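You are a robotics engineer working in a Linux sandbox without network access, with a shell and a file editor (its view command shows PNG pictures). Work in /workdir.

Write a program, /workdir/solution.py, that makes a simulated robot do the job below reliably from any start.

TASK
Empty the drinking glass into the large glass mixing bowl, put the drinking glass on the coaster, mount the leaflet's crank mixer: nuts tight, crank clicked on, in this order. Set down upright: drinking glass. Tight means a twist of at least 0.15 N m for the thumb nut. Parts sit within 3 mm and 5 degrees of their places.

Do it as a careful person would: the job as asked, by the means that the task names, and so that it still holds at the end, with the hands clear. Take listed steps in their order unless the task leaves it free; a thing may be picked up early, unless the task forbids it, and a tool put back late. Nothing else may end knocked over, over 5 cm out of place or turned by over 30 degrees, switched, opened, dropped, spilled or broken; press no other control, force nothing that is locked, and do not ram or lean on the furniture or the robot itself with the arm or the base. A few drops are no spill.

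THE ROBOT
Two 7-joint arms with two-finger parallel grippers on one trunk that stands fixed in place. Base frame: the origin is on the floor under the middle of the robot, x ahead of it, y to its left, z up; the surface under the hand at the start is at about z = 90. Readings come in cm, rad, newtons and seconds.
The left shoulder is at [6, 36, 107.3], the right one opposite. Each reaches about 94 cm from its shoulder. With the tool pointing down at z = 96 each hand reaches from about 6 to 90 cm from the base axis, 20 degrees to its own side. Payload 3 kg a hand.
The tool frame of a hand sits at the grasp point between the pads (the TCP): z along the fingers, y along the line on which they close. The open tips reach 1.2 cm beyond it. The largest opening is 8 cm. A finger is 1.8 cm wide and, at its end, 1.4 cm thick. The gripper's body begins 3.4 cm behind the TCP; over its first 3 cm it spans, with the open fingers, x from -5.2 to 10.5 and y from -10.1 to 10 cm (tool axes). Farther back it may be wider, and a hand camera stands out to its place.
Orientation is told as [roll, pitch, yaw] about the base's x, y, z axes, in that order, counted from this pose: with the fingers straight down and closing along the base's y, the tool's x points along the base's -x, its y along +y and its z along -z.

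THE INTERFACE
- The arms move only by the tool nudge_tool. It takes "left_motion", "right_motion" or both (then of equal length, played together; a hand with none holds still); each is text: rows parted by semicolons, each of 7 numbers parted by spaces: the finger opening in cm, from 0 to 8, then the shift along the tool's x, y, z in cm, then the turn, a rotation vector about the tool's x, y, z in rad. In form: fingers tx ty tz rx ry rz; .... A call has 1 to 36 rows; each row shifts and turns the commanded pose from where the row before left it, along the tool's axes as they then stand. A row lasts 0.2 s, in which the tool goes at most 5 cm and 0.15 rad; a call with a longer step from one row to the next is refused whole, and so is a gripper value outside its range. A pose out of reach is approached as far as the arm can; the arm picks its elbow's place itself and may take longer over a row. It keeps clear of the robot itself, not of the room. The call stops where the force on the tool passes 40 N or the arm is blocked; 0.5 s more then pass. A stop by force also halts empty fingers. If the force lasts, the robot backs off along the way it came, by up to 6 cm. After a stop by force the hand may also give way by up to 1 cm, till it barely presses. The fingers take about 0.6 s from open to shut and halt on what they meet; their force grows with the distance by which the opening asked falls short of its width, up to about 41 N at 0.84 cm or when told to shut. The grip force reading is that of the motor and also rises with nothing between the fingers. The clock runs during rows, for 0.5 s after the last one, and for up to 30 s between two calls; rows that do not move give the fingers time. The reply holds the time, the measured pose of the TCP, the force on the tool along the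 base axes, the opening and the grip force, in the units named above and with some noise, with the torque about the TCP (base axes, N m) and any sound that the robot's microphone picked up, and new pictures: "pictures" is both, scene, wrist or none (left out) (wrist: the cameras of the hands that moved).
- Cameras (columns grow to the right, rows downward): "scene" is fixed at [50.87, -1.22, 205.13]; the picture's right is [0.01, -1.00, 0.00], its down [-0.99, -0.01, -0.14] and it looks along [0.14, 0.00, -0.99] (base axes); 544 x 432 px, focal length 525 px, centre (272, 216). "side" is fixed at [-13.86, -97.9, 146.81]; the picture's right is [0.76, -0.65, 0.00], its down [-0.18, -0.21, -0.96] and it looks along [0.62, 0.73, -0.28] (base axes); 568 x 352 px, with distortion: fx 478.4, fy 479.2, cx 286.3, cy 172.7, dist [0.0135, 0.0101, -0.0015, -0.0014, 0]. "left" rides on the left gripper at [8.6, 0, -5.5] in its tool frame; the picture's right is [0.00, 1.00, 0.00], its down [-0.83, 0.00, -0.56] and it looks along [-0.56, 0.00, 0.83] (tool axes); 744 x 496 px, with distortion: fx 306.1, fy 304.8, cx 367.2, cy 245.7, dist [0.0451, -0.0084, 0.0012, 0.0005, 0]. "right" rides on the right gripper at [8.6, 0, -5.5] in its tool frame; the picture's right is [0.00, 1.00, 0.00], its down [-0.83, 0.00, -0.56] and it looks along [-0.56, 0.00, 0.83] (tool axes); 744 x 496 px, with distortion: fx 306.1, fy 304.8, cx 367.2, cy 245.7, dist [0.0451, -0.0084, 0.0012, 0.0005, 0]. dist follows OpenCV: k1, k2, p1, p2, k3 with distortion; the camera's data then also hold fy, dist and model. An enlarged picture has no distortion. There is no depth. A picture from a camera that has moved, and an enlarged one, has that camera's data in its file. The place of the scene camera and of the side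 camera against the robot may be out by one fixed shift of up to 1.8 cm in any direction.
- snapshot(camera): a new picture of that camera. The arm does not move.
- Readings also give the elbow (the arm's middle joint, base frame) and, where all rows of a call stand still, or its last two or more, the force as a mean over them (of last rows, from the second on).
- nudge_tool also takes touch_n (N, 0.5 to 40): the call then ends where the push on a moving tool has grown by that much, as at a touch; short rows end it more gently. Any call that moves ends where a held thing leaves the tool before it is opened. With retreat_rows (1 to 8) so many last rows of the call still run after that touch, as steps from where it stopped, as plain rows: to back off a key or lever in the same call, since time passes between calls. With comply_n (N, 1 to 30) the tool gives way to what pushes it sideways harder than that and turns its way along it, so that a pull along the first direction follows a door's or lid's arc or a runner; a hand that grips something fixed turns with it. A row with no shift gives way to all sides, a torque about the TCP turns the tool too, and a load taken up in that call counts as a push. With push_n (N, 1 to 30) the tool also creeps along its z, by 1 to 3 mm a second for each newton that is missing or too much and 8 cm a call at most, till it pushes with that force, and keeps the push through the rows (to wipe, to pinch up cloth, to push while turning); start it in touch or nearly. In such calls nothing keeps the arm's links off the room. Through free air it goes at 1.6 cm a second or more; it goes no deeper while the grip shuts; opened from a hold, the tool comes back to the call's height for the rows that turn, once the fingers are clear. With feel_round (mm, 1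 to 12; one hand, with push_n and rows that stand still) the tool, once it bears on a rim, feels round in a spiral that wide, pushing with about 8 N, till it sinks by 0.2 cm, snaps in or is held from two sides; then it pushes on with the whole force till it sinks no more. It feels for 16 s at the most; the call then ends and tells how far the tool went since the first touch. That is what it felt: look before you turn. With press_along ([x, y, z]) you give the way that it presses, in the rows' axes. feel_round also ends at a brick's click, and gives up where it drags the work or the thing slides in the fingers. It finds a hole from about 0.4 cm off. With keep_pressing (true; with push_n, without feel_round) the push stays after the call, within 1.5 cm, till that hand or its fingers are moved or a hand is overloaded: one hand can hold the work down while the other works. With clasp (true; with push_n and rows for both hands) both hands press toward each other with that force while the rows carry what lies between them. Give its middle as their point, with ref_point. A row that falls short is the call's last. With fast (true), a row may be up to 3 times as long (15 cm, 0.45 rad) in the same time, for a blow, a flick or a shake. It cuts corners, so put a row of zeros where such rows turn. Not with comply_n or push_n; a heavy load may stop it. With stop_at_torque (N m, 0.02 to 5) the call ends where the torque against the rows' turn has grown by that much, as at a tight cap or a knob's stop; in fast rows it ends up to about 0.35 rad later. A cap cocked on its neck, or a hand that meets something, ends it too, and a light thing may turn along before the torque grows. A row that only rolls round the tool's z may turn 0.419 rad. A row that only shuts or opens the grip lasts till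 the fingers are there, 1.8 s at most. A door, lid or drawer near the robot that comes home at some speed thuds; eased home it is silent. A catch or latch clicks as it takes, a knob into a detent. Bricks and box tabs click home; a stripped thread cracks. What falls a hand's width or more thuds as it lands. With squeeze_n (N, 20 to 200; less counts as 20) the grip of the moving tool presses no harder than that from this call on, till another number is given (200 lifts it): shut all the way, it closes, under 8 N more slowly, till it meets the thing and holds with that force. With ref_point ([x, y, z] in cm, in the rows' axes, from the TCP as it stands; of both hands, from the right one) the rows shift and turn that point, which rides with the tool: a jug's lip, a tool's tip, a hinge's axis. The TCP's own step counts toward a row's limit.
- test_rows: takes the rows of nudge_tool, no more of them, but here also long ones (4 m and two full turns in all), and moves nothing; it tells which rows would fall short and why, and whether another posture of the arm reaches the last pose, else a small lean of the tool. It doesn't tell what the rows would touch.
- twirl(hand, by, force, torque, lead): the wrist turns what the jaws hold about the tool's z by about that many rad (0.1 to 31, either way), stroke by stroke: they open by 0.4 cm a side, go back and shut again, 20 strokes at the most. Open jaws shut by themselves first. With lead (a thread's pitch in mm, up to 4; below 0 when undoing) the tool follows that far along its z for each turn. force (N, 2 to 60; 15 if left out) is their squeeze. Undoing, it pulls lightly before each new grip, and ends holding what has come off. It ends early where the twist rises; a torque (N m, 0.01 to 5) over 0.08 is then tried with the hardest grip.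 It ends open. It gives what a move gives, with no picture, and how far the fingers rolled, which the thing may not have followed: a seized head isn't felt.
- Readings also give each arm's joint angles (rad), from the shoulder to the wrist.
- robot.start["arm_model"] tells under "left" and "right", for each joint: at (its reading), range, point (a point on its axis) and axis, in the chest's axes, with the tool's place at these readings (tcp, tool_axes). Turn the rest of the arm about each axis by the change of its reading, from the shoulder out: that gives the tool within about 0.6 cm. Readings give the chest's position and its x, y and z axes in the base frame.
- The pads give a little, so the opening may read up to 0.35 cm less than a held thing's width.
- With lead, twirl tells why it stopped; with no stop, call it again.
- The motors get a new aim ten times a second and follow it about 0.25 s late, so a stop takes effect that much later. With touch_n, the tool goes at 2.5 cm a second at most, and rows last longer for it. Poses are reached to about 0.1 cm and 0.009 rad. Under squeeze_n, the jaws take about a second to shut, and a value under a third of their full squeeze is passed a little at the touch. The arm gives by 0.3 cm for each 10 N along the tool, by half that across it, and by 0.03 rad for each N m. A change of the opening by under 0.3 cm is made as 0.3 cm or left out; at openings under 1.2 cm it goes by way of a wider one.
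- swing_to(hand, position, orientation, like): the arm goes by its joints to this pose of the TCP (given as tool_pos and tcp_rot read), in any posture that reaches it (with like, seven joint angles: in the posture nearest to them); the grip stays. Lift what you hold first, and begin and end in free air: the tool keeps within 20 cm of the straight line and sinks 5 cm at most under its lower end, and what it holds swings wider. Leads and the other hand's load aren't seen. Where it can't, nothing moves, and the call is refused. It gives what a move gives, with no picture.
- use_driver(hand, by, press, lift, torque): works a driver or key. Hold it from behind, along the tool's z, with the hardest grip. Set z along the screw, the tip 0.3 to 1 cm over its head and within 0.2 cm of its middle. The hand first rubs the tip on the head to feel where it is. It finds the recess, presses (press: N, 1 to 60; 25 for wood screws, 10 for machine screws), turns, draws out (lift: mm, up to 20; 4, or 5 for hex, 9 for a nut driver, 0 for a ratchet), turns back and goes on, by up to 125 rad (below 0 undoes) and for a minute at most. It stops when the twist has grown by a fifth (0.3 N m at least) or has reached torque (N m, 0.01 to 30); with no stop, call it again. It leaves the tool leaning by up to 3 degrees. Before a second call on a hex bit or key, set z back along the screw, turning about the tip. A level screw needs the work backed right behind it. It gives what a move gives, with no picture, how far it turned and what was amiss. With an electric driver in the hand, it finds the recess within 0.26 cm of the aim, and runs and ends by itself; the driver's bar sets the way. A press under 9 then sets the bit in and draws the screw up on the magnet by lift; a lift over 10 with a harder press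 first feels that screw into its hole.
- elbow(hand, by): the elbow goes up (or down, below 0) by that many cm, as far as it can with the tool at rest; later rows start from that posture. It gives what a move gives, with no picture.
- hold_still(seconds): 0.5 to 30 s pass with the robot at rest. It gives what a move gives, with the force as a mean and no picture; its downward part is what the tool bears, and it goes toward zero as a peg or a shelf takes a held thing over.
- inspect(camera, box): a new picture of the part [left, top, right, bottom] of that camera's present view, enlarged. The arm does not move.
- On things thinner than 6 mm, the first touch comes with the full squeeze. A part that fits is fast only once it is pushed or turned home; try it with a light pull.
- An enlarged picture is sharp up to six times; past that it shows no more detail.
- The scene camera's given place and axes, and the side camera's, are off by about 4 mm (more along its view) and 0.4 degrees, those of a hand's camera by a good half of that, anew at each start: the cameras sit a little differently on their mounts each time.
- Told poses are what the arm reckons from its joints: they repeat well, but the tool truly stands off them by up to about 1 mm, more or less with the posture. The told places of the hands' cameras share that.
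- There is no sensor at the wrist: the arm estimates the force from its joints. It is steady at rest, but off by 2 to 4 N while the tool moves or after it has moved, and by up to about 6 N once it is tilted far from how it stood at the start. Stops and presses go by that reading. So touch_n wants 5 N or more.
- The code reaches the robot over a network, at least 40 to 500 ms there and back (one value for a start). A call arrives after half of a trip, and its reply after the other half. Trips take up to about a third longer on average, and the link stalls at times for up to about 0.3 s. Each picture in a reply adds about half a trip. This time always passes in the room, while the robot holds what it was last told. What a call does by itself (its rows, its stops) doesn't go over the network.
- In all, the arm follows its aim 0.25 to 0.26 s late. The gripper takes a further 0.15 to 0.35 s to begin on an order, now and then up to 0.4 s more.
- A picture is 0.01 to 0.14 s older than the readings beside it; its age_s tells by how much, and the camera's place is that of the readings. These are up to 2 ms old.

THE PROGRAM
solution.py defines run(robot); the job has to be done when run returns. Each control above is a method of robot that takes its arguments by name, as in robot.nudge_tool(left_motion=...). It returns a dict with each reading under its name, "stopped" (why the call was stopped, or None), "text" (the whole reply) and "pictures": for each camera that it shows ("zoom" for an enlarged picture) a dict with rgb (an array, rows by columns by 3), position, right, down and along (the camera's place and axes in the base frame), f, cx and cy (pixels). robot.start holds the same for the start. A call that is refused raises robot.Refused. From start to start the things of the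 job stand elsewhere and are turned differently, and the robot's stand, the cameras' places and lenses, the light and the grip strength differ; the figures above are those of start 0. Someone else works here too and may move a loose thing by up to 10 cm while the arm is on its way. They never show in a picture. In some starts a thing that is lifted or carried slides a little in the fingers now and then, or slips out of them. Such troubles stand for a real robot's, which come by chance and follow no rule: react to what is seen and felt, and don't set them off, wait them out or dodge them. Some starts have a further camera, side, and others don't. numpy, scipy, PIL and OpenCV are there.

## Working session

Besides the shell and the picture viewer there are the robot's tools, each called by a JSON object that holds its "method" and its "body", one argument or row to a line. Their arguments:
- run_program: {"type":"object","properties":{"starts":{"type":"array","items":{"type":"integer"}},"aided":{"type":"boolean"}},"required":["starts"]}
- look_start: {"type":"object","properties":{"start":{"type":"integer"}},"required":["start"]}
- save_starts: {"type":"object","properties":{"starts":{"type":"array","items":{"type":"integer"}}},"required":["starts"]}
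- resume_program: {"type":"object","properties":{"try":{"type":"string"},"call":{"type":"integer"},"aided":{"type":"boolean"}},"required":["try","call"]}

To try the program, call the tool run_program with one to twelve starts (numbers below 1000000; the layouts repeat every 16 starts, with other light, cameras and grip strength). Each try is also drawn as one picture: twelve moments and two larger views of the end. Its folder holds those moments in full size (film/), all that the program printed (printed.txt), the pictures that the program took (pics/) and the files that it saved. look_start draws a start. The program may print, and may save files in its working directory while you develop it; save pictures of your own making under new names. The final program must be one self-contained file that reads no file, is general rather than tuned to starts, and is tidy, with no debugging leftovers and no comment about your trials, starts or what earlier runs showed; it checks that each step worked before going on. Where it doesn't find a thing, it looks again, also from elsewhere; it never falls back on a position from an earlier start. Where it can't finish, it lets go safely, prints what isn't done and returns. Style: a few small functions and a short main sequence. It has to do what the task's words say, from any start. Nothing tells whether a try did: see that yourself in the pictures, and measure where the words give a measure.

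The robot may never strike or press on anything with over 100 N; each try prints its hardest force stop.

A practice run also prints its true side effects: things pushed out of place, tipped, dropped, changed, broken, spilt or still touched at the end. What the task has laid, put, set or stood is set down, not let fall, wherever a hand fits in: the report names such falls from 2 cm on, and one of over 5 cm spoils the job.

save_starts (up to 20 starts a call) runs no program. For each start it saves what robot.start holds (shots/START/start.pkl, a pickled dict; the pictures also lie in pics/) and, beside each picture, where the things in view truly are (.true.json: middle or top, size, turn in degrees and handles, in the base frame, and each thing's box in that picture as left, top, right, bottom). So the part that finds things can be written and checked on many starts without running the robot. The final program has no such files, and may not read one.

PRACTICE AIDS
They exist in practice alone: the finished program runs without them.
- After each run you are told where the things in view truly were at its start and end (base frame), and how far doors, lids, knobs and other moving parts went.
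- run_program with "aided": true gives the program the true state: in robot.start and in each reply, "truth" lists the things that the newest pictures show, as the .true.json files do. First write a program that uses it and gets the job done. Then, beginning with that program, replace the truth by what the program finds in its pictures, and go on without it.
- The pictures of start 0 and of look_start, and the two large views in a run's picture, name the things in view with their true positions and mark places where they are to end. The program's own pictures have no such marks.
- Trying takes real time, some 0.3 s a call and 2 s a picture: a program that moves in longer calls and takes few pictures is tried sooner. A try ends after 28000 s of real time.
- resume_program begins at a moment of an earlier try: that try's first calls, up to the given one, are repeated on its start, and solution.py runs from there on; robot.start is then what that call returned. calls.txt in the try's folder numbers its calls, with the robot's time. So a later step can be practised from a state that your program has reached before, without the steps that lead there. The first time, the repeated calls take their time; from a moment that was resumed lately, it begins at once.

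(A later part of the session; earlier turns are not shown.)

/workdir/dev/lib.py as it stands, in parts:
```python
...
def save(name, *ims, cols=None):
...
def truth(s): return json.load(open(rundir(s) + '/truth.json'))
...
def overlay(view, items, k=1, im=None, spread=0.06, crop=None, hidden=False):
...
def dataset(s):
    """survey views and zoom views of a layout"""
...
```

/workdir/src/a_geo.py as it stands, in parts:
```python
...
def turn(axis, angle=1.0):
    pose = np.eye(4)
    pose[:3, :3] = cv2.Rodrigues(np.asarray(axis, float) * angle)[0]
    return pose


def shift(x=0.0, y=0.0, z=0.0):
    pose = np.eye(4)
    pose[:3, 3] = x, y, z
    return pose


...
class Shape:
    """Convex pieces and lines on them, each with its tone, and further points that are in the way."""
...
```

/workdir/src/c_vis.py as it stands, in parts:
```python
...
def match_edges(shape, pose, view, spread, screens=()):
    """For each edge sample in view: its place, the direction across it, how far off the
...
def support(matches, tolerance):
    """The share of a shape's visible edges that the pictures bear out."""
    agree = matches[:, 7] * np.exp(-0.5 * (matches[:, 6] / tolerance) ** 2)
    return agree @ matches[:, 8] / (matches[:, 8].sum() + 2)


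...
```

View /workdir/pics/m.png

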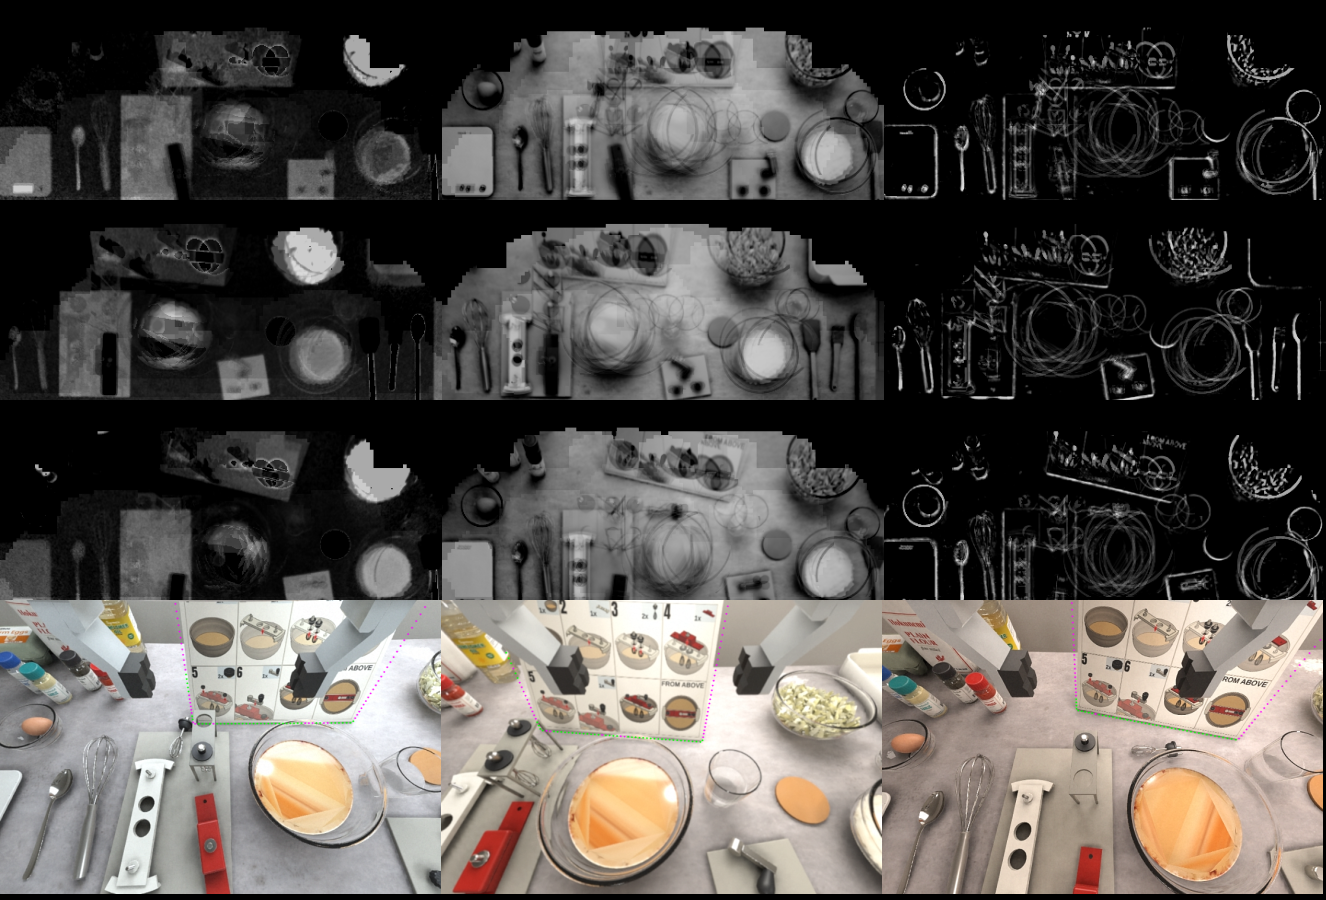

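```bash
cd /workdir/dev; cat > cal5.py <<'E'
from lib import *
data = []
for s in (2, 4, 7, 9, 12, 3):
    sv, zv = dataset(s); t = [t for t in truth(s) if t['name'] == 'mixer leaflet'][0]
    data.append((sv, shift(*t['centre'][:2], 90) @ turn(Z, radians(t['yaw'] + 90))))
def mk(w, top, h, b):
    return Shape([(PLAIN, np.r_[box((-b, 9.65), w, (0, 0)), box((top - .05, top + .05), w, (h, h))])], spacing=1)
for w in (20.5, 20.75, 21):
    for top in (-2, -1, 0, 1, 2, 3):
        S = mk(w, top, 26.5, 9.65)
        print(w, top, np.round([support(np.vstack([match_edges(S, P, v, .3) for v in sv]), .25) for sv, P in data], 2))
E
python3 cal5.py; python3 - <<'E'
import sys; sys.path.insert(0,'/workdir/dev')
from lib import *
sv, zv = dataset(9); t = [t for t in truth(9) if t['name'] == 'mixer leaflet'][0]
P = shift(*t['centre'][:2], 90) @ turn(Z, radians(t['yaw'] + 90))
save('m', overlay(sv[0], [(SHAPES['leaflet'], P)], spread=.3)[::-1, ::-1], overlay(sv[1], [(SHAPES['leaflet'], P)], spread=.3)[::-1, ::-1])
E
```

```text
20.5 -2 [0.36 0.44 0.47 0.44 0.43 0.38]
20.5 -1 [0.36 0.45 0.47 0.38 0.4  0.38]
20.5 0 [0.37 0.46 0.48 0.37 0.4  0.38]
20.5 1 [0.37 0.47 0.48 0.38 0.43 0.39]
20.5 2 [0.38 0.47 0.48 0.42 0.45 0.41]
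20.5 3 [0.37 0.46 0.49 0.47 0.46 0.42]
20.75 -2 [0.4  0.43 0.49 0.45 0.43 0.42]
20.75 -1 [0.4  0.44 0.5  0.39 0.4  0.42]
20.75 0 [0.41 0.45 0.5  0.38 0.41 0.42]
20.75 1 [0.41 0.46 0.5  0.4  0.44 0.41]
20.75 2 [0.41 0.47 0.5  0.44 0.45 0.42]
20.75 3 [0.41 0.48 0.51 0.5  0.47 0.45]
21 -2 [0.39 0.39 0.53 0.44 0.44 0.49]
21 -1 [0.39 0.4  0.53 0.39 0.41 0.48]
21 0 [0.39 0.41 0.54 0.38 0.42 0.48]
21 1 [0.39 0.41 0.54 0.38 0.44 0.47]
21 2 [0.4  0.43 0.54 0.42 0.44 0.46]
21 3 [0.42 0.45 0.55 0.47 0.45 0.47]
```

View /workdir/pics/m.png

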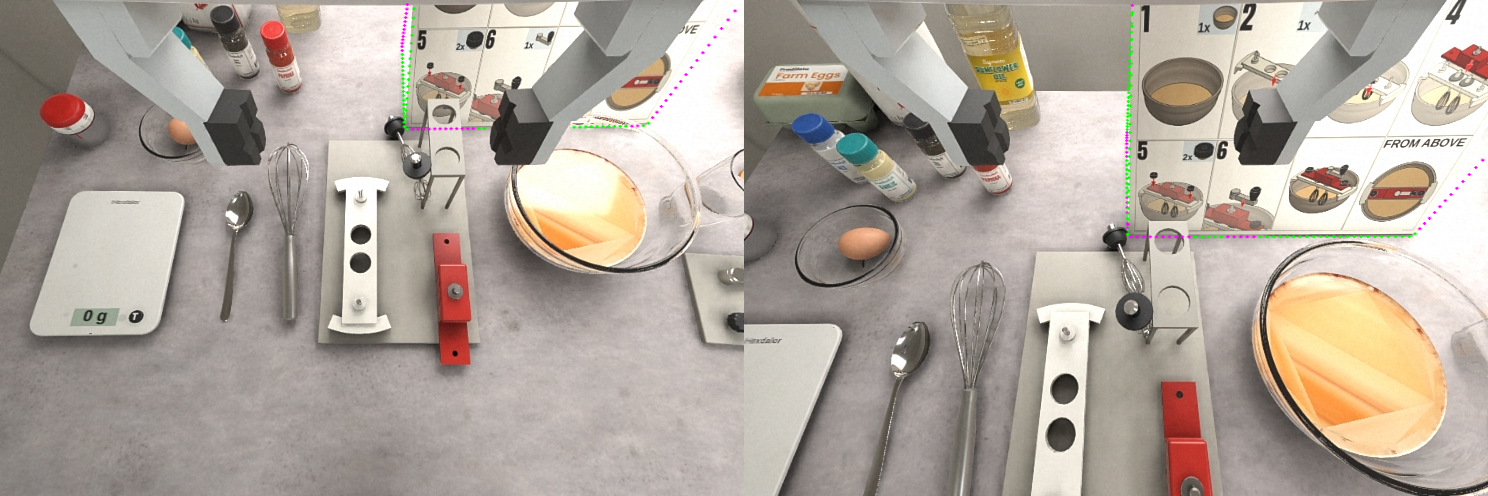

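```bash
cd /workdir/dev; sed -i 's/for w in (20.5, 20.75, 21)/for w in (20.8,)/; s/(-2, -1, 0, 1, 2, 3)/(2, 3, 3.5, 4, 4.5, 5, 6, 7, 9)/' cal5.py; python3 cal5.py
```

```text
20.8 2 [0.41 0.47 0.51 0.43 0.45 0.43]
20.8 3 [0.42 0.48 0.52 0.5  0.46 0.45]
20.8 3.5 [0.42 0.49 0.52 0.48 0.47 0.46]
20.8 4 [0.43 0.49 0.53 0.48 0.48 0.46]
20.8 4.5 [0.43 0.48 0.53 0.48 0.5  0.47]
20.8 5 [0.43 0.48 0.52 0.48 0.5  0.46]
20.8 6 [0.43 0.48 0.52 0.48 0.5  0.46]
20.8 7 [0.43 0.47 0.53 0.48 0.52 0.45]
20.8 9 [0.45 0.45 0.54 0.46 0.5  0.46]
```

```bash
cd /workdir; ls; ls src dev runs; wc -l src/*; cat src/a_geo.py src/b_shapes.py
```

```text
dev
pics
runs
shots
solution.py
src
start0
dev:
base.py
cal1.pkl
cal1.py
cal2.py
cal3.py
cal4.py
cal5.py
det1.py
det2.py
exp.py
fit1.py
lay.py
lib.py
mont.py
o1.txt
o2.txt
t1.py
t2.py
t3.py
t4.py
t5.py
util.py

runs:
002_start0
003_start12
004_start0
005_start0
005_start1
005_start2
005_start3
005_start5
005_start6
005_start7
005_start8
006_start10
006_start11
006_start12
006_start13
006_start14
006_start15
006_start4
006_start9
007_start12
008_start12
009_start12
010_start12
011_start12
012_start12
013_start12
014_start0
014_start1
014_start2
014_start3

src:
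a_geo.py
b_shapes.py
c_vis.py
d_find.py
  159 src/a_geo.py
   66 src/b_shapes.py
  105 src/c_vis.py
  126 src/d_find.py
  456 total
"""Pours the glass into the bowl, sets it on the coaster and mounts the crank mixer.

Lengths are in cm and angles in rad. A pose is a 4 x 4 matrix in the base frame.
Things are found by fitting their shapes to the pictures of the hand cameras.
"""
from functools import lru_cache
from itertools import product

import cv2
import numpy as np
from numpy import cos, pi, radians, sin
from numpy.linalg import inv, norm
from scipy.spatial import ConvexHull
from scipy.spatial.transform import Rotation

TABLE = 90.0
X, Y, Z = np.eye(3)


class Trouble(Exception):
    """A step did not work."""


# ---------------------------------------------------------------- poses

def turn(axis, angle=1.0):
    pose = np.eye(4)
    pose[:3, :3] = cv2.Rodrigues(np.asarray(axis, float) * angle)[0]
    return pose


def shift(x=0.0, y=0.0, z=0.0):
    pose = np.eye(4)
    pose[:3, 3] = x, y, z
    return pose


def about(point, pose):
    return shift(*point) @ pose @ shift(*-np.asarray(point, float))


def apply(pose, points):
    return np.asarray(points, float) @ pose[:3, :3].T + pose[:3, 3]


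def place(pose):
    return pose[:3, 3]


def rotvec(pose):
    return Rotation.from_matrix(pose[:3, :3]).as_rotvec()


def heading(vector):
    return np.arctan2(vector[1], vector[0])


def unit(vectors):
    return vectors / (norm(vectors, axis=-1, keepdims=True) + 1e-12)


def tool_pose(position, yaw=0.0, pitch=0.0, roll=0.0):
    return shift(*position) @ turn(Z, yaw) @ turn(Y, pitch) @ turn(X, roll) @ turn(Y, pi)


def between(start, end, step, angle):
    """Poses on the straight way from start (left out) to end."""
    way, spin = place(end) - place(start), rotvec(end @ start.T)
    count = int(max(norm(way) / step, norm(spin) / angle)) + 1
    return [shift(*way * t) @ about(place(start), turn(spin, t)) @ start for t in np.arange(1, count + 1) / count]


# ---------------------------------------------------------------- shapes

def circle(radius, z, x=0.0, y=0.0, count=24, start=0.0, end=2 * pi):
    angles = np.linspace(start, end, count, endpoint=end - start < 6)
    return np.c_[x + radius * cos(angles), y + radius * sin(angles), np.full(count, z)]


def lathe(*profile, x=0.0, y=0.0, count=24):
    return np.vstack([circle(radius, z, x, y, count) for radius, z in profile])


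def box(xs, ys, zs):
    xs, ys, zs = [(-v, v) if np.isscalar(v) else v for v in (xs, ys, zs)]
    return np.array(list(product(xs, ys, zs)), float)


def hull_edges(points, spacing):
    """Face planes of a convex piece, and samples of its edges: point, tangent, both normals, length."""
    hull = ConvexHull(points)
    samples = []
    for face, corners in enumerate(hull.simplices):
        for k, other in enumerate(hull.neighbors[face]):
            first, second = hull.equations[[face, other], :3]
            if face < other and first @ second < 0.99999:
                a, b = points[np.delete(corners, k)]
                count = int(norm(b - a) / spacing) + 1
                samples += [[*a + (b - a) * (i + 0.5) / count, *unit(b - a), *first, *second, norm(b - a) / count]
                            for i in range(count)]
    return np.unique(hull.equations.round(5), axis=0), np.array(samples)


def loop_edges(loop, normal=Z):
    """Samples of a closed line on a face."""
    sides = np.roll(loop, -1, 0) - loop
    normals = np.tile(normal, (len(loop), 2))
    return np.c_[loop + sides / 2, unit(sides), normals, norm(sides, axis=1)]


PLAIN, DARK, RED, RIM, HIDDEN = range(5)


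class Shape:
    """Convex pieces and lines on them, each with its tone, and further points that are in the way."""

    def __init__(self, pieces=(), lines=(), bulk=(), spacing=0.3):
        self.solids, samples, tones, sharp = [], [np.zeros((0, 13))], [], []
        for tone, points in pieces:
            planes, edges = hull_edges(points, spacing)
            middle = points.mean(0)
            self.solids.append((planes, middle, norm(points - middle, axis=1).max()))
            samples.append(edges)
            tones += [tone] * len(edges)
            sharp += list((edges[:, 6:9] * edges[:, 9:12]).sum(1) < 0.75)
        for tone, loop in lines:
            samples.append(loop_edges(loop))
            tones += [tone] * len(loop)
            sharp += [True] * len(loop)
        self.edges, self.tones, self.sharp = np.vstack(samples), np.array(tones), np.array(sharp, bool)
        cloud = np.vstack([self.edges[:, :3], *bulk])
        self.cloud = cloud[np.unique((cloud / 0.45).round(), axis=0, return_index=True)[1]]

    def distance(self, points, reach):
        """How near the points come to the pieces, up to reach."""
        for planes, middle, radius in self.solids:
            near = points[((points - middle) ** 2).sum(1) < (radius + reach) ** 2]
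            if len(near):
                reach = min(reach, (near @ planes[:, :3].T + planes[:, 3]).max(1).min())
        return reach

    def hides(self, points, eye, swell=-0.03):
        """Which of the points lie behind a piece, as seen from eye."""
        hidden = np.zeros(len(points), bool)
        rays = points - eye
        for planes, middle, radius in self.solids:
            near = norm(np.cross(unit(rays), middle - eye), axis=1) < radius + 1
            slope = rays[near] @ planes[:, :3].T + 1e-9
            meet = (swell - planes[:, 3] - planes[:, :3] @ eye) / slope
            hidden[near] |= np.where(slope < 0, meet, 0).max(1) < np.where(slope > 0, meet, 1).min(1).clip(None, 1)
        return hidden

    def outline(self, eye):
        """Indices of the edge samples seen from eye, and which of them lie on the silhouette."""
        rays = eye - self.edges[:, :3]
        first, second = (rays * self.edges[:, 6:9]).sum(1) > 0, (rays * self.edges[:, 9:12]).sum(1) > 0
        seen = np.flatnonzero(((first != second) | (first & self.sharp) | (self.tones == RIM)) & (self.tones != HIDDEN))
        seen = seen[~self.hides(self.edges[seen, :3], eye)]
        return seen, (first != second)[seen]


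def both_ends(items):
    return items + [(tone, points * [-1, -1, 1]) for tone, points in items]


def arc_piece(inner, outer, low, high, start, end):
    return np.vstack([circle(r, z, count=3, start=start, end=end) for r in (inner, outer) for z in (low, high)])


def bowl_shape(radius, height):
    wall = [circle(radius * np.interp(z / height, [0, 0.15, 0.3, 0.5, 0.75, 1], [0.45, 0.62, 0.75, 0.87, 0.96, 1]), z,
                   count=120) for z in np.linspace(0, height, 14)]
    return Shape(lines=[(RIM, circle(radius - 0.2, height - 0.15, count=120))], bulk=wall)


def board_shape(length, width, *pieces):
    return Shape([(PLAIN, box(length / 2, width / 2, (0, 0.8))), *pieces], spacing=0.5)


STUD, HOLE = 8.2, 2.15
RACK_HOLES = [(6.4, -6.2, 11.2), (13.2, -6.2, 11.2)]
LEAFLET_FACE = np.array([(-9.65 + 0.364 * z, y, z) for y in np.linspace(-21, 21, 50) for z in np.linspace(0, 26.5, 32)])

SHAPES = {
    'bridge': Shape(both_ends([(PLAIN, lathe((0.9, 0), (0.9, 0.6), x=STUD)),
                               (PLAIN, lathe((0.3, 0.6), (0.3, 2.65), (0.2, 2.8), x=STUD, count=12)),
                               *[(HIDDEN, arc_piece(10.4, 12.2, -2.2, -0.4, a, a + 0.18)) for a in (-0.36, -0.18, 0, 0.18)]])
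                    + [(PLAIN, box(10.8, 2.4, (-1, 0)))],
                    both_ends([(PLAIN, circle(1.575, 0, HOLE, count=36))])),
    'gearbox': Shape([(RED, box(9.6, 2, (0, 0.4))), (RED, np.r_[box(4, 2, (0.4, 2.6)), box(3.7, 1.7, (3, 3))]),
                      (PLAIN, lathe((1.1, 3), (1.1, 3.3))), (PLAIN, lathe((0.5, 3.3), (0.5, 4.55), (0.38, 4.7)))],
                     both_ends([(PLAIN, circle(0.39, 0.4, STUD, count=16))])),
    'beater': Shape([(DARK, lathe((1.9, 0), (1.9, 0.4))), (DARK, lathe((1.5, 0), (1.5, -1.2), (1.1, -1.8))),
                     (PLAIN, lathe((0.7, 0.4), (0.7, 1.8), (0.45, 2.15), count=16)),
                     (PLAIN, lathe((0.3, -1.8), (0.3, -3.8), count=12)),
                     (PLAIN, lathe((0.3, -3.8), (1.1, -5.5), (1.35, -6.6), (1.35, -7.9), (0.9, -9.2), (0.1, -9.75), count=16))]),
    'nut': Shape([(DARK, lathe((1.33, 0.35), (1.33, 1.35), (1.05, 1.6))), (HIDDEN, lathe((0.7, 0), (0.7, 0.35), count=12))],
                 [(PLAIN, circle(0.32, 1.6, count=12))]),
    'crank': Shape([(PLAIN, lathe((1.1, 0), (1.1, 1.9))), (PLAIN, box((0.85, 6.25), 0.65, (0, 1.1))),
                    (DARK, lathe((0.65, 1.1), (1.2, 3.3), (1.2, 4.05), (0.8, 4.6), x=5.6))]),
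    'glass': Shape([(HIDDEN, lathe((3, 0), (4.06, 10.6)))], [(RIM, circle(3.98, 10.7, count=72))]),
    'bowl': bowl_shape(11.4, 10.3),
    'side bowl': bowl_shape(9.9, 9.0),
    'coaster': Shape([(PLAIN, lathe((4.8, 0), (4.8, 0.6), count=48))]),
    'mixer board': board_shape(34, 23, (PLAIN, box((3.8, 15.8), (-8.4, -4), (10.7, 11.2))),
                               *[(PLAIN, box(0.27, 0.27, (0.8, 10.7)) + (9.8 + x, y - 6.2, 0))
                                 for x, y in product((-5.7, 5.7), (-1.9, 1.9))]),
    'crank board': board_shape(13, 15, *[(PLAIN, lathe((0.25, 0.8), (0.25, 1.6), x=-3.5, y=y, count=8)) for y in (-3.5, 3.5)]),
    'leaflet': Shape([(PLAIN, np.r_[box(9.65, 21, (0, 0)), box(0.05, 21, (26.5, 26.5))])], bulk=[LEAFLET_FACE], spacing=1),
}

PALM = Shape([(HIDDEN, points) for points in (
    np.r_[box(1.8, 9.6, (-3.4, -3.4)), box(2.1, 10.2, (-4.4, -10.7))], box((-5.2, -2), 1.6, (-8.4, -4.4)),
    box((7.3, 10.9), 1.3, (-8.6, -4.9)), np.r_[box((2, 4), 0.8, (-10.7, -9)), box((8, 9), 0.8, (-8.6, -7))],
    lathe((4.6, -9.5), (4.6, -17), count=12), box(3, 9.5, (-16, -10.7)))], spacing=2)


@lru_cache
def fingers(opening):
    pad = box(0.9, (0, 1.35), (-0.6, 1.2))
    shank = np.r_[box(0.9, (0.7, 1.35), (-0.6, -0.6)), box(1.05, (0.7, 2.45), (-2.2, -3.4))]
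    return Shape(both_ends([(HIDDEN, points + Y * opening / 2) for points in (pad, shank)]), spacing=2)


OPEN_PADS = Shape(both_ends([(DARK, box(0.89, (4.01, 4.89), (-0.57, 1.19)))]), spacing=0.1)
```

```bash
cd /workdir; cat src/c_vis.py src/d_find.py
```

```text
# ---------------------------------------------------------------- pictures

class View:
    """A picture with its camera's pose and the things that may hide others in it."""

    def __init__(self, picture, correction=np.eye(4), screens=()):
        camera = np.eye(4)
        camera[:3] = np.transpose([picture[key] for key in ('right', 'down', 'along', 'position')])
        self.camera = correction @ camera
        self.eye = place(self.camera)
        self.focal = np.array([picture['f'], picture.get('fy', picture['f'])])
        self.centre = np.array([picture['cx'], picture['cy']]) - 0.5
        self.lens = picture.get('dist', np.zeros(5))
        self.image = np.log(picture['rgb'].astype(np.float32) + 16)
        self.screens, self.layers = list(screens), {}

    def project(self, points):
        local = (points - self.eye) @ self.camera[:3, :3]
        x, y = np.moveaxis((local[..., :2] / np.maximum(local[..., 2:], 0.1)).clip(-2, 2), -1, 0)
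        k1, k2, p1, p2, _ = self.lens
        r2 = x * x + y * y
        scale = 1 + k1 * r2 + k2 * r2 * r2 + 2 * (p1 * y + p2 * x)
        return (np.stack([x * scale + p2 * r2, y * scale + p1 * r2], -1) * self.focal + self.centre).astype(np.float32)

    def sees(self, points, screens=()):
        pixels = self.project(points)
        seen = ((pixels > 2) & (pixels < np.array(self.image.shape[1::-1]) - 3)).all(1)
        for shape, pose in [*self.screens, *screens]:
            seen[seen] = ~shape.hides(apply(inv(pose), points[seen]), apply(inv(pose), self.eye), 0.06)
        return seen

    def sample(self, pixels, level=0):
        """The log colours at the pixels, blurred over some 2 ** (level / 2) of them."""
        if level not in self.layers:
            self.layers[level] = cv2.GaussianBlur(self.image, None, 0.7 * 2 ** (level / 2))
        return cv2.remap(self.layers[level], pixels, None, cv2.INTER_LINEAR, borderMode=cv2.BORDER_REPLICATE)


OFFSETS = np.arange(-13, 14)


def match_edges(shape, pose, view, spread, screens=()):
    """For each edge sample in view: its place, the direction across it, how far off the
    picture shows an edge, that edge's strength (0 to 1) and the length that the sample stands for."""
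    index, on_outline = shape.outline(apply(inv(pose), view.eye))
    seen = view.sees(apply(pose, shape.edges[index, :3]), screens)
    edges, tones, on_outline = shape.edges[index[seen]], shape.tones[index[seen]], on_outline[seen]
    if len(edges) < 3:
        return np.zeros((0, 9))
    points, tangents = apply(pose, edges[:, :3]), edges[:, 3:6] @ pose[:3, :3].T
    rays = points - view.eye
    across = np.cross(unit(rays), tangents)
    lengths = edges[:, 12] * norm(across, axis=1)
    across = unit(across) * np.sign((across * ((edges[:, 6:9] + edges[:, 9:12]) @ pose[:3, :3].T)).sum(1) + 1e-9)[:, None]
    pixel = np.median(rays @ view.camera[:3, 2]) / view.focal[0]
    step = max(spread / 4, 0.6 * pixel, 0.05 * (tones == RIM).any())
    lines = points[:, None] + OFFSETS[:, None] * step * across[:, None]
    level = int(max(0, 2 * np.log2(step / pixel / 0.7)))
    slide = 2 * step * tangents[:, None]
    before, after = view.sample(view.project(lines - slide), level), view.sample(view.project(lines + slide), level)
    colours = (before + after + view.sample(view.project(lines), level)) / 3
    change = colours[:, 4:] - colours[:, :-4]
    tone = np.where(on_outline | (tones == RIM), tones, PLAIN)[:, None]
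    ridge = cv2.blur(colours.mean(2), (3, 1))
    ridge = cv2.morphologyEx(ridge, cv2.MORPH_BLACKHAT, np.ones((1, int(0.45 / step) * 2 + 3)))[:, 2:-2]
    response = np.select([tone == DARK, tone == RED, tone == RIM],
                         [change.mean(2), change[..., 1] - change[..., 0], cv2.blur(ridge, (int(0.15 / step) * 2 + 1, 1))],
                         norm(change, axis=2) / 1.7)
    left, middle, right = response[:, :-2], response[:, 1:-1], response[:, 2:]
    contrast = (middle - 0.5 * norm(after - before, axis=2)[:, 3:-3] / 1.7).clip(0)
    strength = np.where((middle > left) & (middle >= right), contrast ** 2, 0)
    strength /= strength + np.where(tone == PLAIN, 0.07, 0.2) ** 2
    offsets = step * (OFFSETS[3:-3] + ((left - right) / (2 * (left + right - 2 * middle) - 1e-9)).clip(-0.5, 0.5))
    best = np.arange(len(points)), (strength * np.exp(-0.5 * (offsets / (6 * step)) ** 2)).argmax(1)
    return np.c_[points, across, offsets[best], strength[best], lengths]


def support(matches, tolerance):
    """The share of a shape's visible edges that the pictures bear out."""
    agree = matches[:, 7] * np.exp(-0.5 * (matches[:, 6] / tolerance) ** 2)
    return agree @ matches[:, 8] / (matches[:, 8].sum() + 2)


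def fit(shape, guess, views, doubt, spreads=(0.5, 0.25, 0.12, 0.06), axes=None, screens=()):
    """The pose near guess that suits the views best, and its support.

    doubt: how far guess may be off along and about the axes (the base's, if none are given)."""
    axes = shift(*place(guess)) if axes is None else axes
    change, pose = np.zeros(6), guess
    for spread in np.repeat(spreads, 2):
        matches = np.vstack([match_edges(shape, pose, view, spread, screens) for view in views])
        points, across = apply(inv(axes), matches[:, :3]), matches[:, 3:6] @ axes[:3, :3]
        slopes, step = np.c_[across, np.cross(points - change[:3], across)], np.zeros(6)
        for _ in range(4):
            left = matches[:, 6] - slopes @ step
            weights = matches[:, 7] * matches[:, 8] / (1 + (left / spread * 1.5) ** 2) ** 2 / spread ** 2
            prior = np.asarray(doubt, float) ** -2
            step = np.linalg.solve((slopes.T * weights) @ slopes + np.diag(prior),
                                   (slopes.T * weights) @ matches[:, 6] - prior * change)
        change = change + step
        pose = axes @ shift(*change[:3]) @ turn(change[3:]) @ inv(axes) @ guess
    matches[:, 6] -= slopes @ step
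    return pose, support(matches, max(spreads[-1], 0.08))


# ---------------------------------------------------------------- finding things

CELL = 0.3
GRID = np.stack(np.meshgrid(np.arange(26, 116, CELL), np.arange(-72, 72, CELL), indexing='ij'), -1)


def stands_out(colours, size, how):
    return cv2.morphologyEx(colours.mean(2), how, np.ones((int(size / CELL) | 1,) * 2))


CUES = {
    'dark': lambda c: stands_out(c, 6, cv2.MORPH_BLACKHAT) * 2.5 - 0.8,
    'line': lambda c: stands_out(c, 1.2, cv2.MORPH_BLACKHAT) * 5 - 0.2,
    'white': lambda c: stands_out(c, 7, cv2.MORPH_TOPHAT) * 3.5 - 0.2,
    'bright': lambda c: c.mean(2) * 3 + 0.3,
    'red': lambda c: (c @ [1, -1, 0] - abs(c @ [0, 1, -1])) * 2.5,
    'tan': lambda c: c @ [2.5, 0, -2.5],
    'green': lambda c: np.where(abs(c @ [1, 0, -1]) < 0.3, c @ [-8, 16, -8] + 0.2, 0),
}


def overhead(views, z, cue):
    """A map of how strongly the views show a cue at height z."""
    points = np.dstack([GRID, np.full(GRID.shape[:2], z)])
    coarse = points[2::4, 2::4]
    total, count = 0, 0.5
    for view in views:
        seen = view.sees(coarse.reshape(-1, 3)).reshape(coarse.shape[:2]) & (norm(coarse - view.eye, axis=2) < 62)
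        seen = cv2.resize(seen.astype(np.float32), GRID.shape[1::-1]) > 0.99
        colours = view.sample(view.project(points), 1)
        total = total + seen * CUES[cue](colours - np.median(colours[seen][::7], axis=0)).clip(0, 1)
        count = count + seen
    return (total / count).astype(np.float32)


def peaks(chart, size, count, least=0.1):
    """Poses on the table where a map looks like a ring or disc (outer, inner radius) or a bar ([length, width])."""
    bar = isinstance(size, list)
    span = np.arange(-(reach := int((norm(size) / 2 if bar else size[0]) / CELL) + 6), reach + 1) * CELL
    x, y = np.meshgrid(span, span, indexing='ij')
    yaws = np.linspace(0, pi, int(size[0]), endpoint=False) if bar else [0.0]
    scores = []
    for yaw in yaws:
        if bar:
            out = np.maximum(abs(x * cos(yaw) + y * sin(yaw)) - size[0] / 2, abs(y * cos(yaw) - x * sin(yaw)) - size[1] / 2)
        else:
            out = np.maximum(np.hypot(x, y) - size[0], size[1] - np.hypot(x, y))
        inside, around = (out <= 0) & (out > -2.5), (out > 0.3) & (out < 1.5)
        scores.append(cv2.filter2D(chart, -1, (inside / inside.sum() - around / around.sum()).astype(np.float32)))
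    best, found = np.max(scores, 0), []
    while len(found) < count and best.max() > least:
        at = np.unravel_index(best.argmax(), best.shape)
        found.append(shift(*GRID[at], TABLE) @ turn(Z, yaws[int(np.argmax([score[at] for score in scores]))]))
        best[norm(GRID - GRID[at], axis=2) < max(2, 0.3 * size[0])] = 0
    return found


class Thing:
    def __init__(self, kind, pose, score=1.0):
        self.kind, self.shape, self.pose, self.score = kind, SHAPES[kind], pose, score

    @property
    def at(self):
        return place(self.pose)

    @property
    def middle(self):
        return apply(self.pose, self.shape.cloud.mean(0))


def all_ways(pose, count):
    return [turn(Z, angle) @ pose for angle in np.arange(count) * 2 * pi / count]


# For each kind: the cue that shows it, at what height and size, the number of places to try,
# the poses that it may have there, and how far it may then be off in height and in tilt.
LOOKS = {
    'bowl': [('line', 10.2, (11.5, 10.9), 2, [shift()], 0.15, 0.003)],
    'side bowl': [('line', 8.9, (10, 9.4), 4, [shift()], 0.15, 0.003)],
    'leaflet': [('green', 0, [42, 4], 3, [turn(Z, -pi / 2) @ shift(7.7, y) for y in (-6, -3, 0, 3, 6)], 0.1, 0.003)],
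    'mixer board': [('green', 0.8, [34, 23], 3, all_ways(shift(), 2), 0.1, 0.003)],
    'crank board': [('green', 0.8, [15, 13], 4, all_ways(shift(), 4), 0.1, 0.003)],
    'bridge': [('white', 3, [21.6, 4.8], 5, [shift(z=2.8)], 0.5, 0.03)],
    'gearbox': [('red', 1.3, [19.2, 4], 3, [shift(z=0.6)], 0.5, 0.03)],
    'glass': [('line', 10.8, (4.25, 3.7), 4, [shift(z=0.2)], 0.3, 0.003)],
    'coaster': [('tan', 0.6, (4.8, 0), 4, [shift()], 0.1, 0.003)],
    'beater': [('dark', 1.9, (1.5, 0), 14, all_ways(shift(z=2.3) @ turn(Y, 1.5) @ shift(z=0.55), 16), 0.5, 0.1),
               ('dark', 11.2, (1.9, 0), 8, [shift(z=11.2), shift(z=10.4)], 0.5, 0.2)],
    'crank': [('dark', 1.9, (1.5, 0), 14, all_ways(shift(-5.6, 0, 0.7), 18)
               + all_ways(shift(z=1.9) @ turn(X, 1.43) @ shift(-5.6, 0, -3), 18)
               + all_ways(shift(z=1.9) @ turn(X, -1.43) @ shift(-5.6, 0, -3), 18), 0.4, 0.08)],
    'nut': [('dark', 1.9, (1.5, 0), 14, [shift(z=0.6)], 0.5, 0.02)],
}


def best_views(views, point, count, screens=()):
    clear = [view for view in views if view.sees(point + np.eye(3), screens).all()]
    return sorted(clear, key=lambda view: norm(view.eye - point))[:count]


def candidates(kind, views, known, spots):
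    """Fits of a kind at all places where its cue shows, best first."""
    shape, found = SHAPES[kind], []
    screens = [(thing.shape, thing.pose) for thing in known if thing.kind in OPAQUE]
    for cue, z, size, count, poses, rise, tilt in LOOKS[kind]:
        if (key := (cue, z, str(size))) not in spots:
            spots[key] = peaks(overhead(views, TABLE + z, cue), size, count, 0.2 if cue == 'dark' else 0.02)
        for spot in spots[key]:
            centre = place(spot) + z * Z
            near = best_views(views, centre, 5, screens if cue == 'dark' else ())
            if len(near) < 2 or cue == 'dark' and any(thing.shape.distance(apply(inv(thing.pose), [centre]), 1) < 0.2
                                                      for thing in known if thing.kind != 'mixer board'):
                continue
            guesses = [spot @ pose for pose in poses]
            if len(guesses) > 5:
                guesses = sorted(guesses, key=lambda guess: -support(np.vstack(
                    [match_edges(shape, guess, view, 0.3) for view in near[:2]]), 0.3))[:3]
            fits = [fit(shape, guess, near, [1.5, 1.5, rise, tilt, tilt, 0.2], (0.7, 0.4, 0.2, 0.12), screens=screens)
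                    for guess in guesses]
            found.append(Thing(kind, *max(fits, key=lambda result: result[1])))
    return sorted(found, key=lambda thing: -thing.score)


OPAQUE = ('leaflet', 'mixer board', 'bridge', 'gearbox')
```

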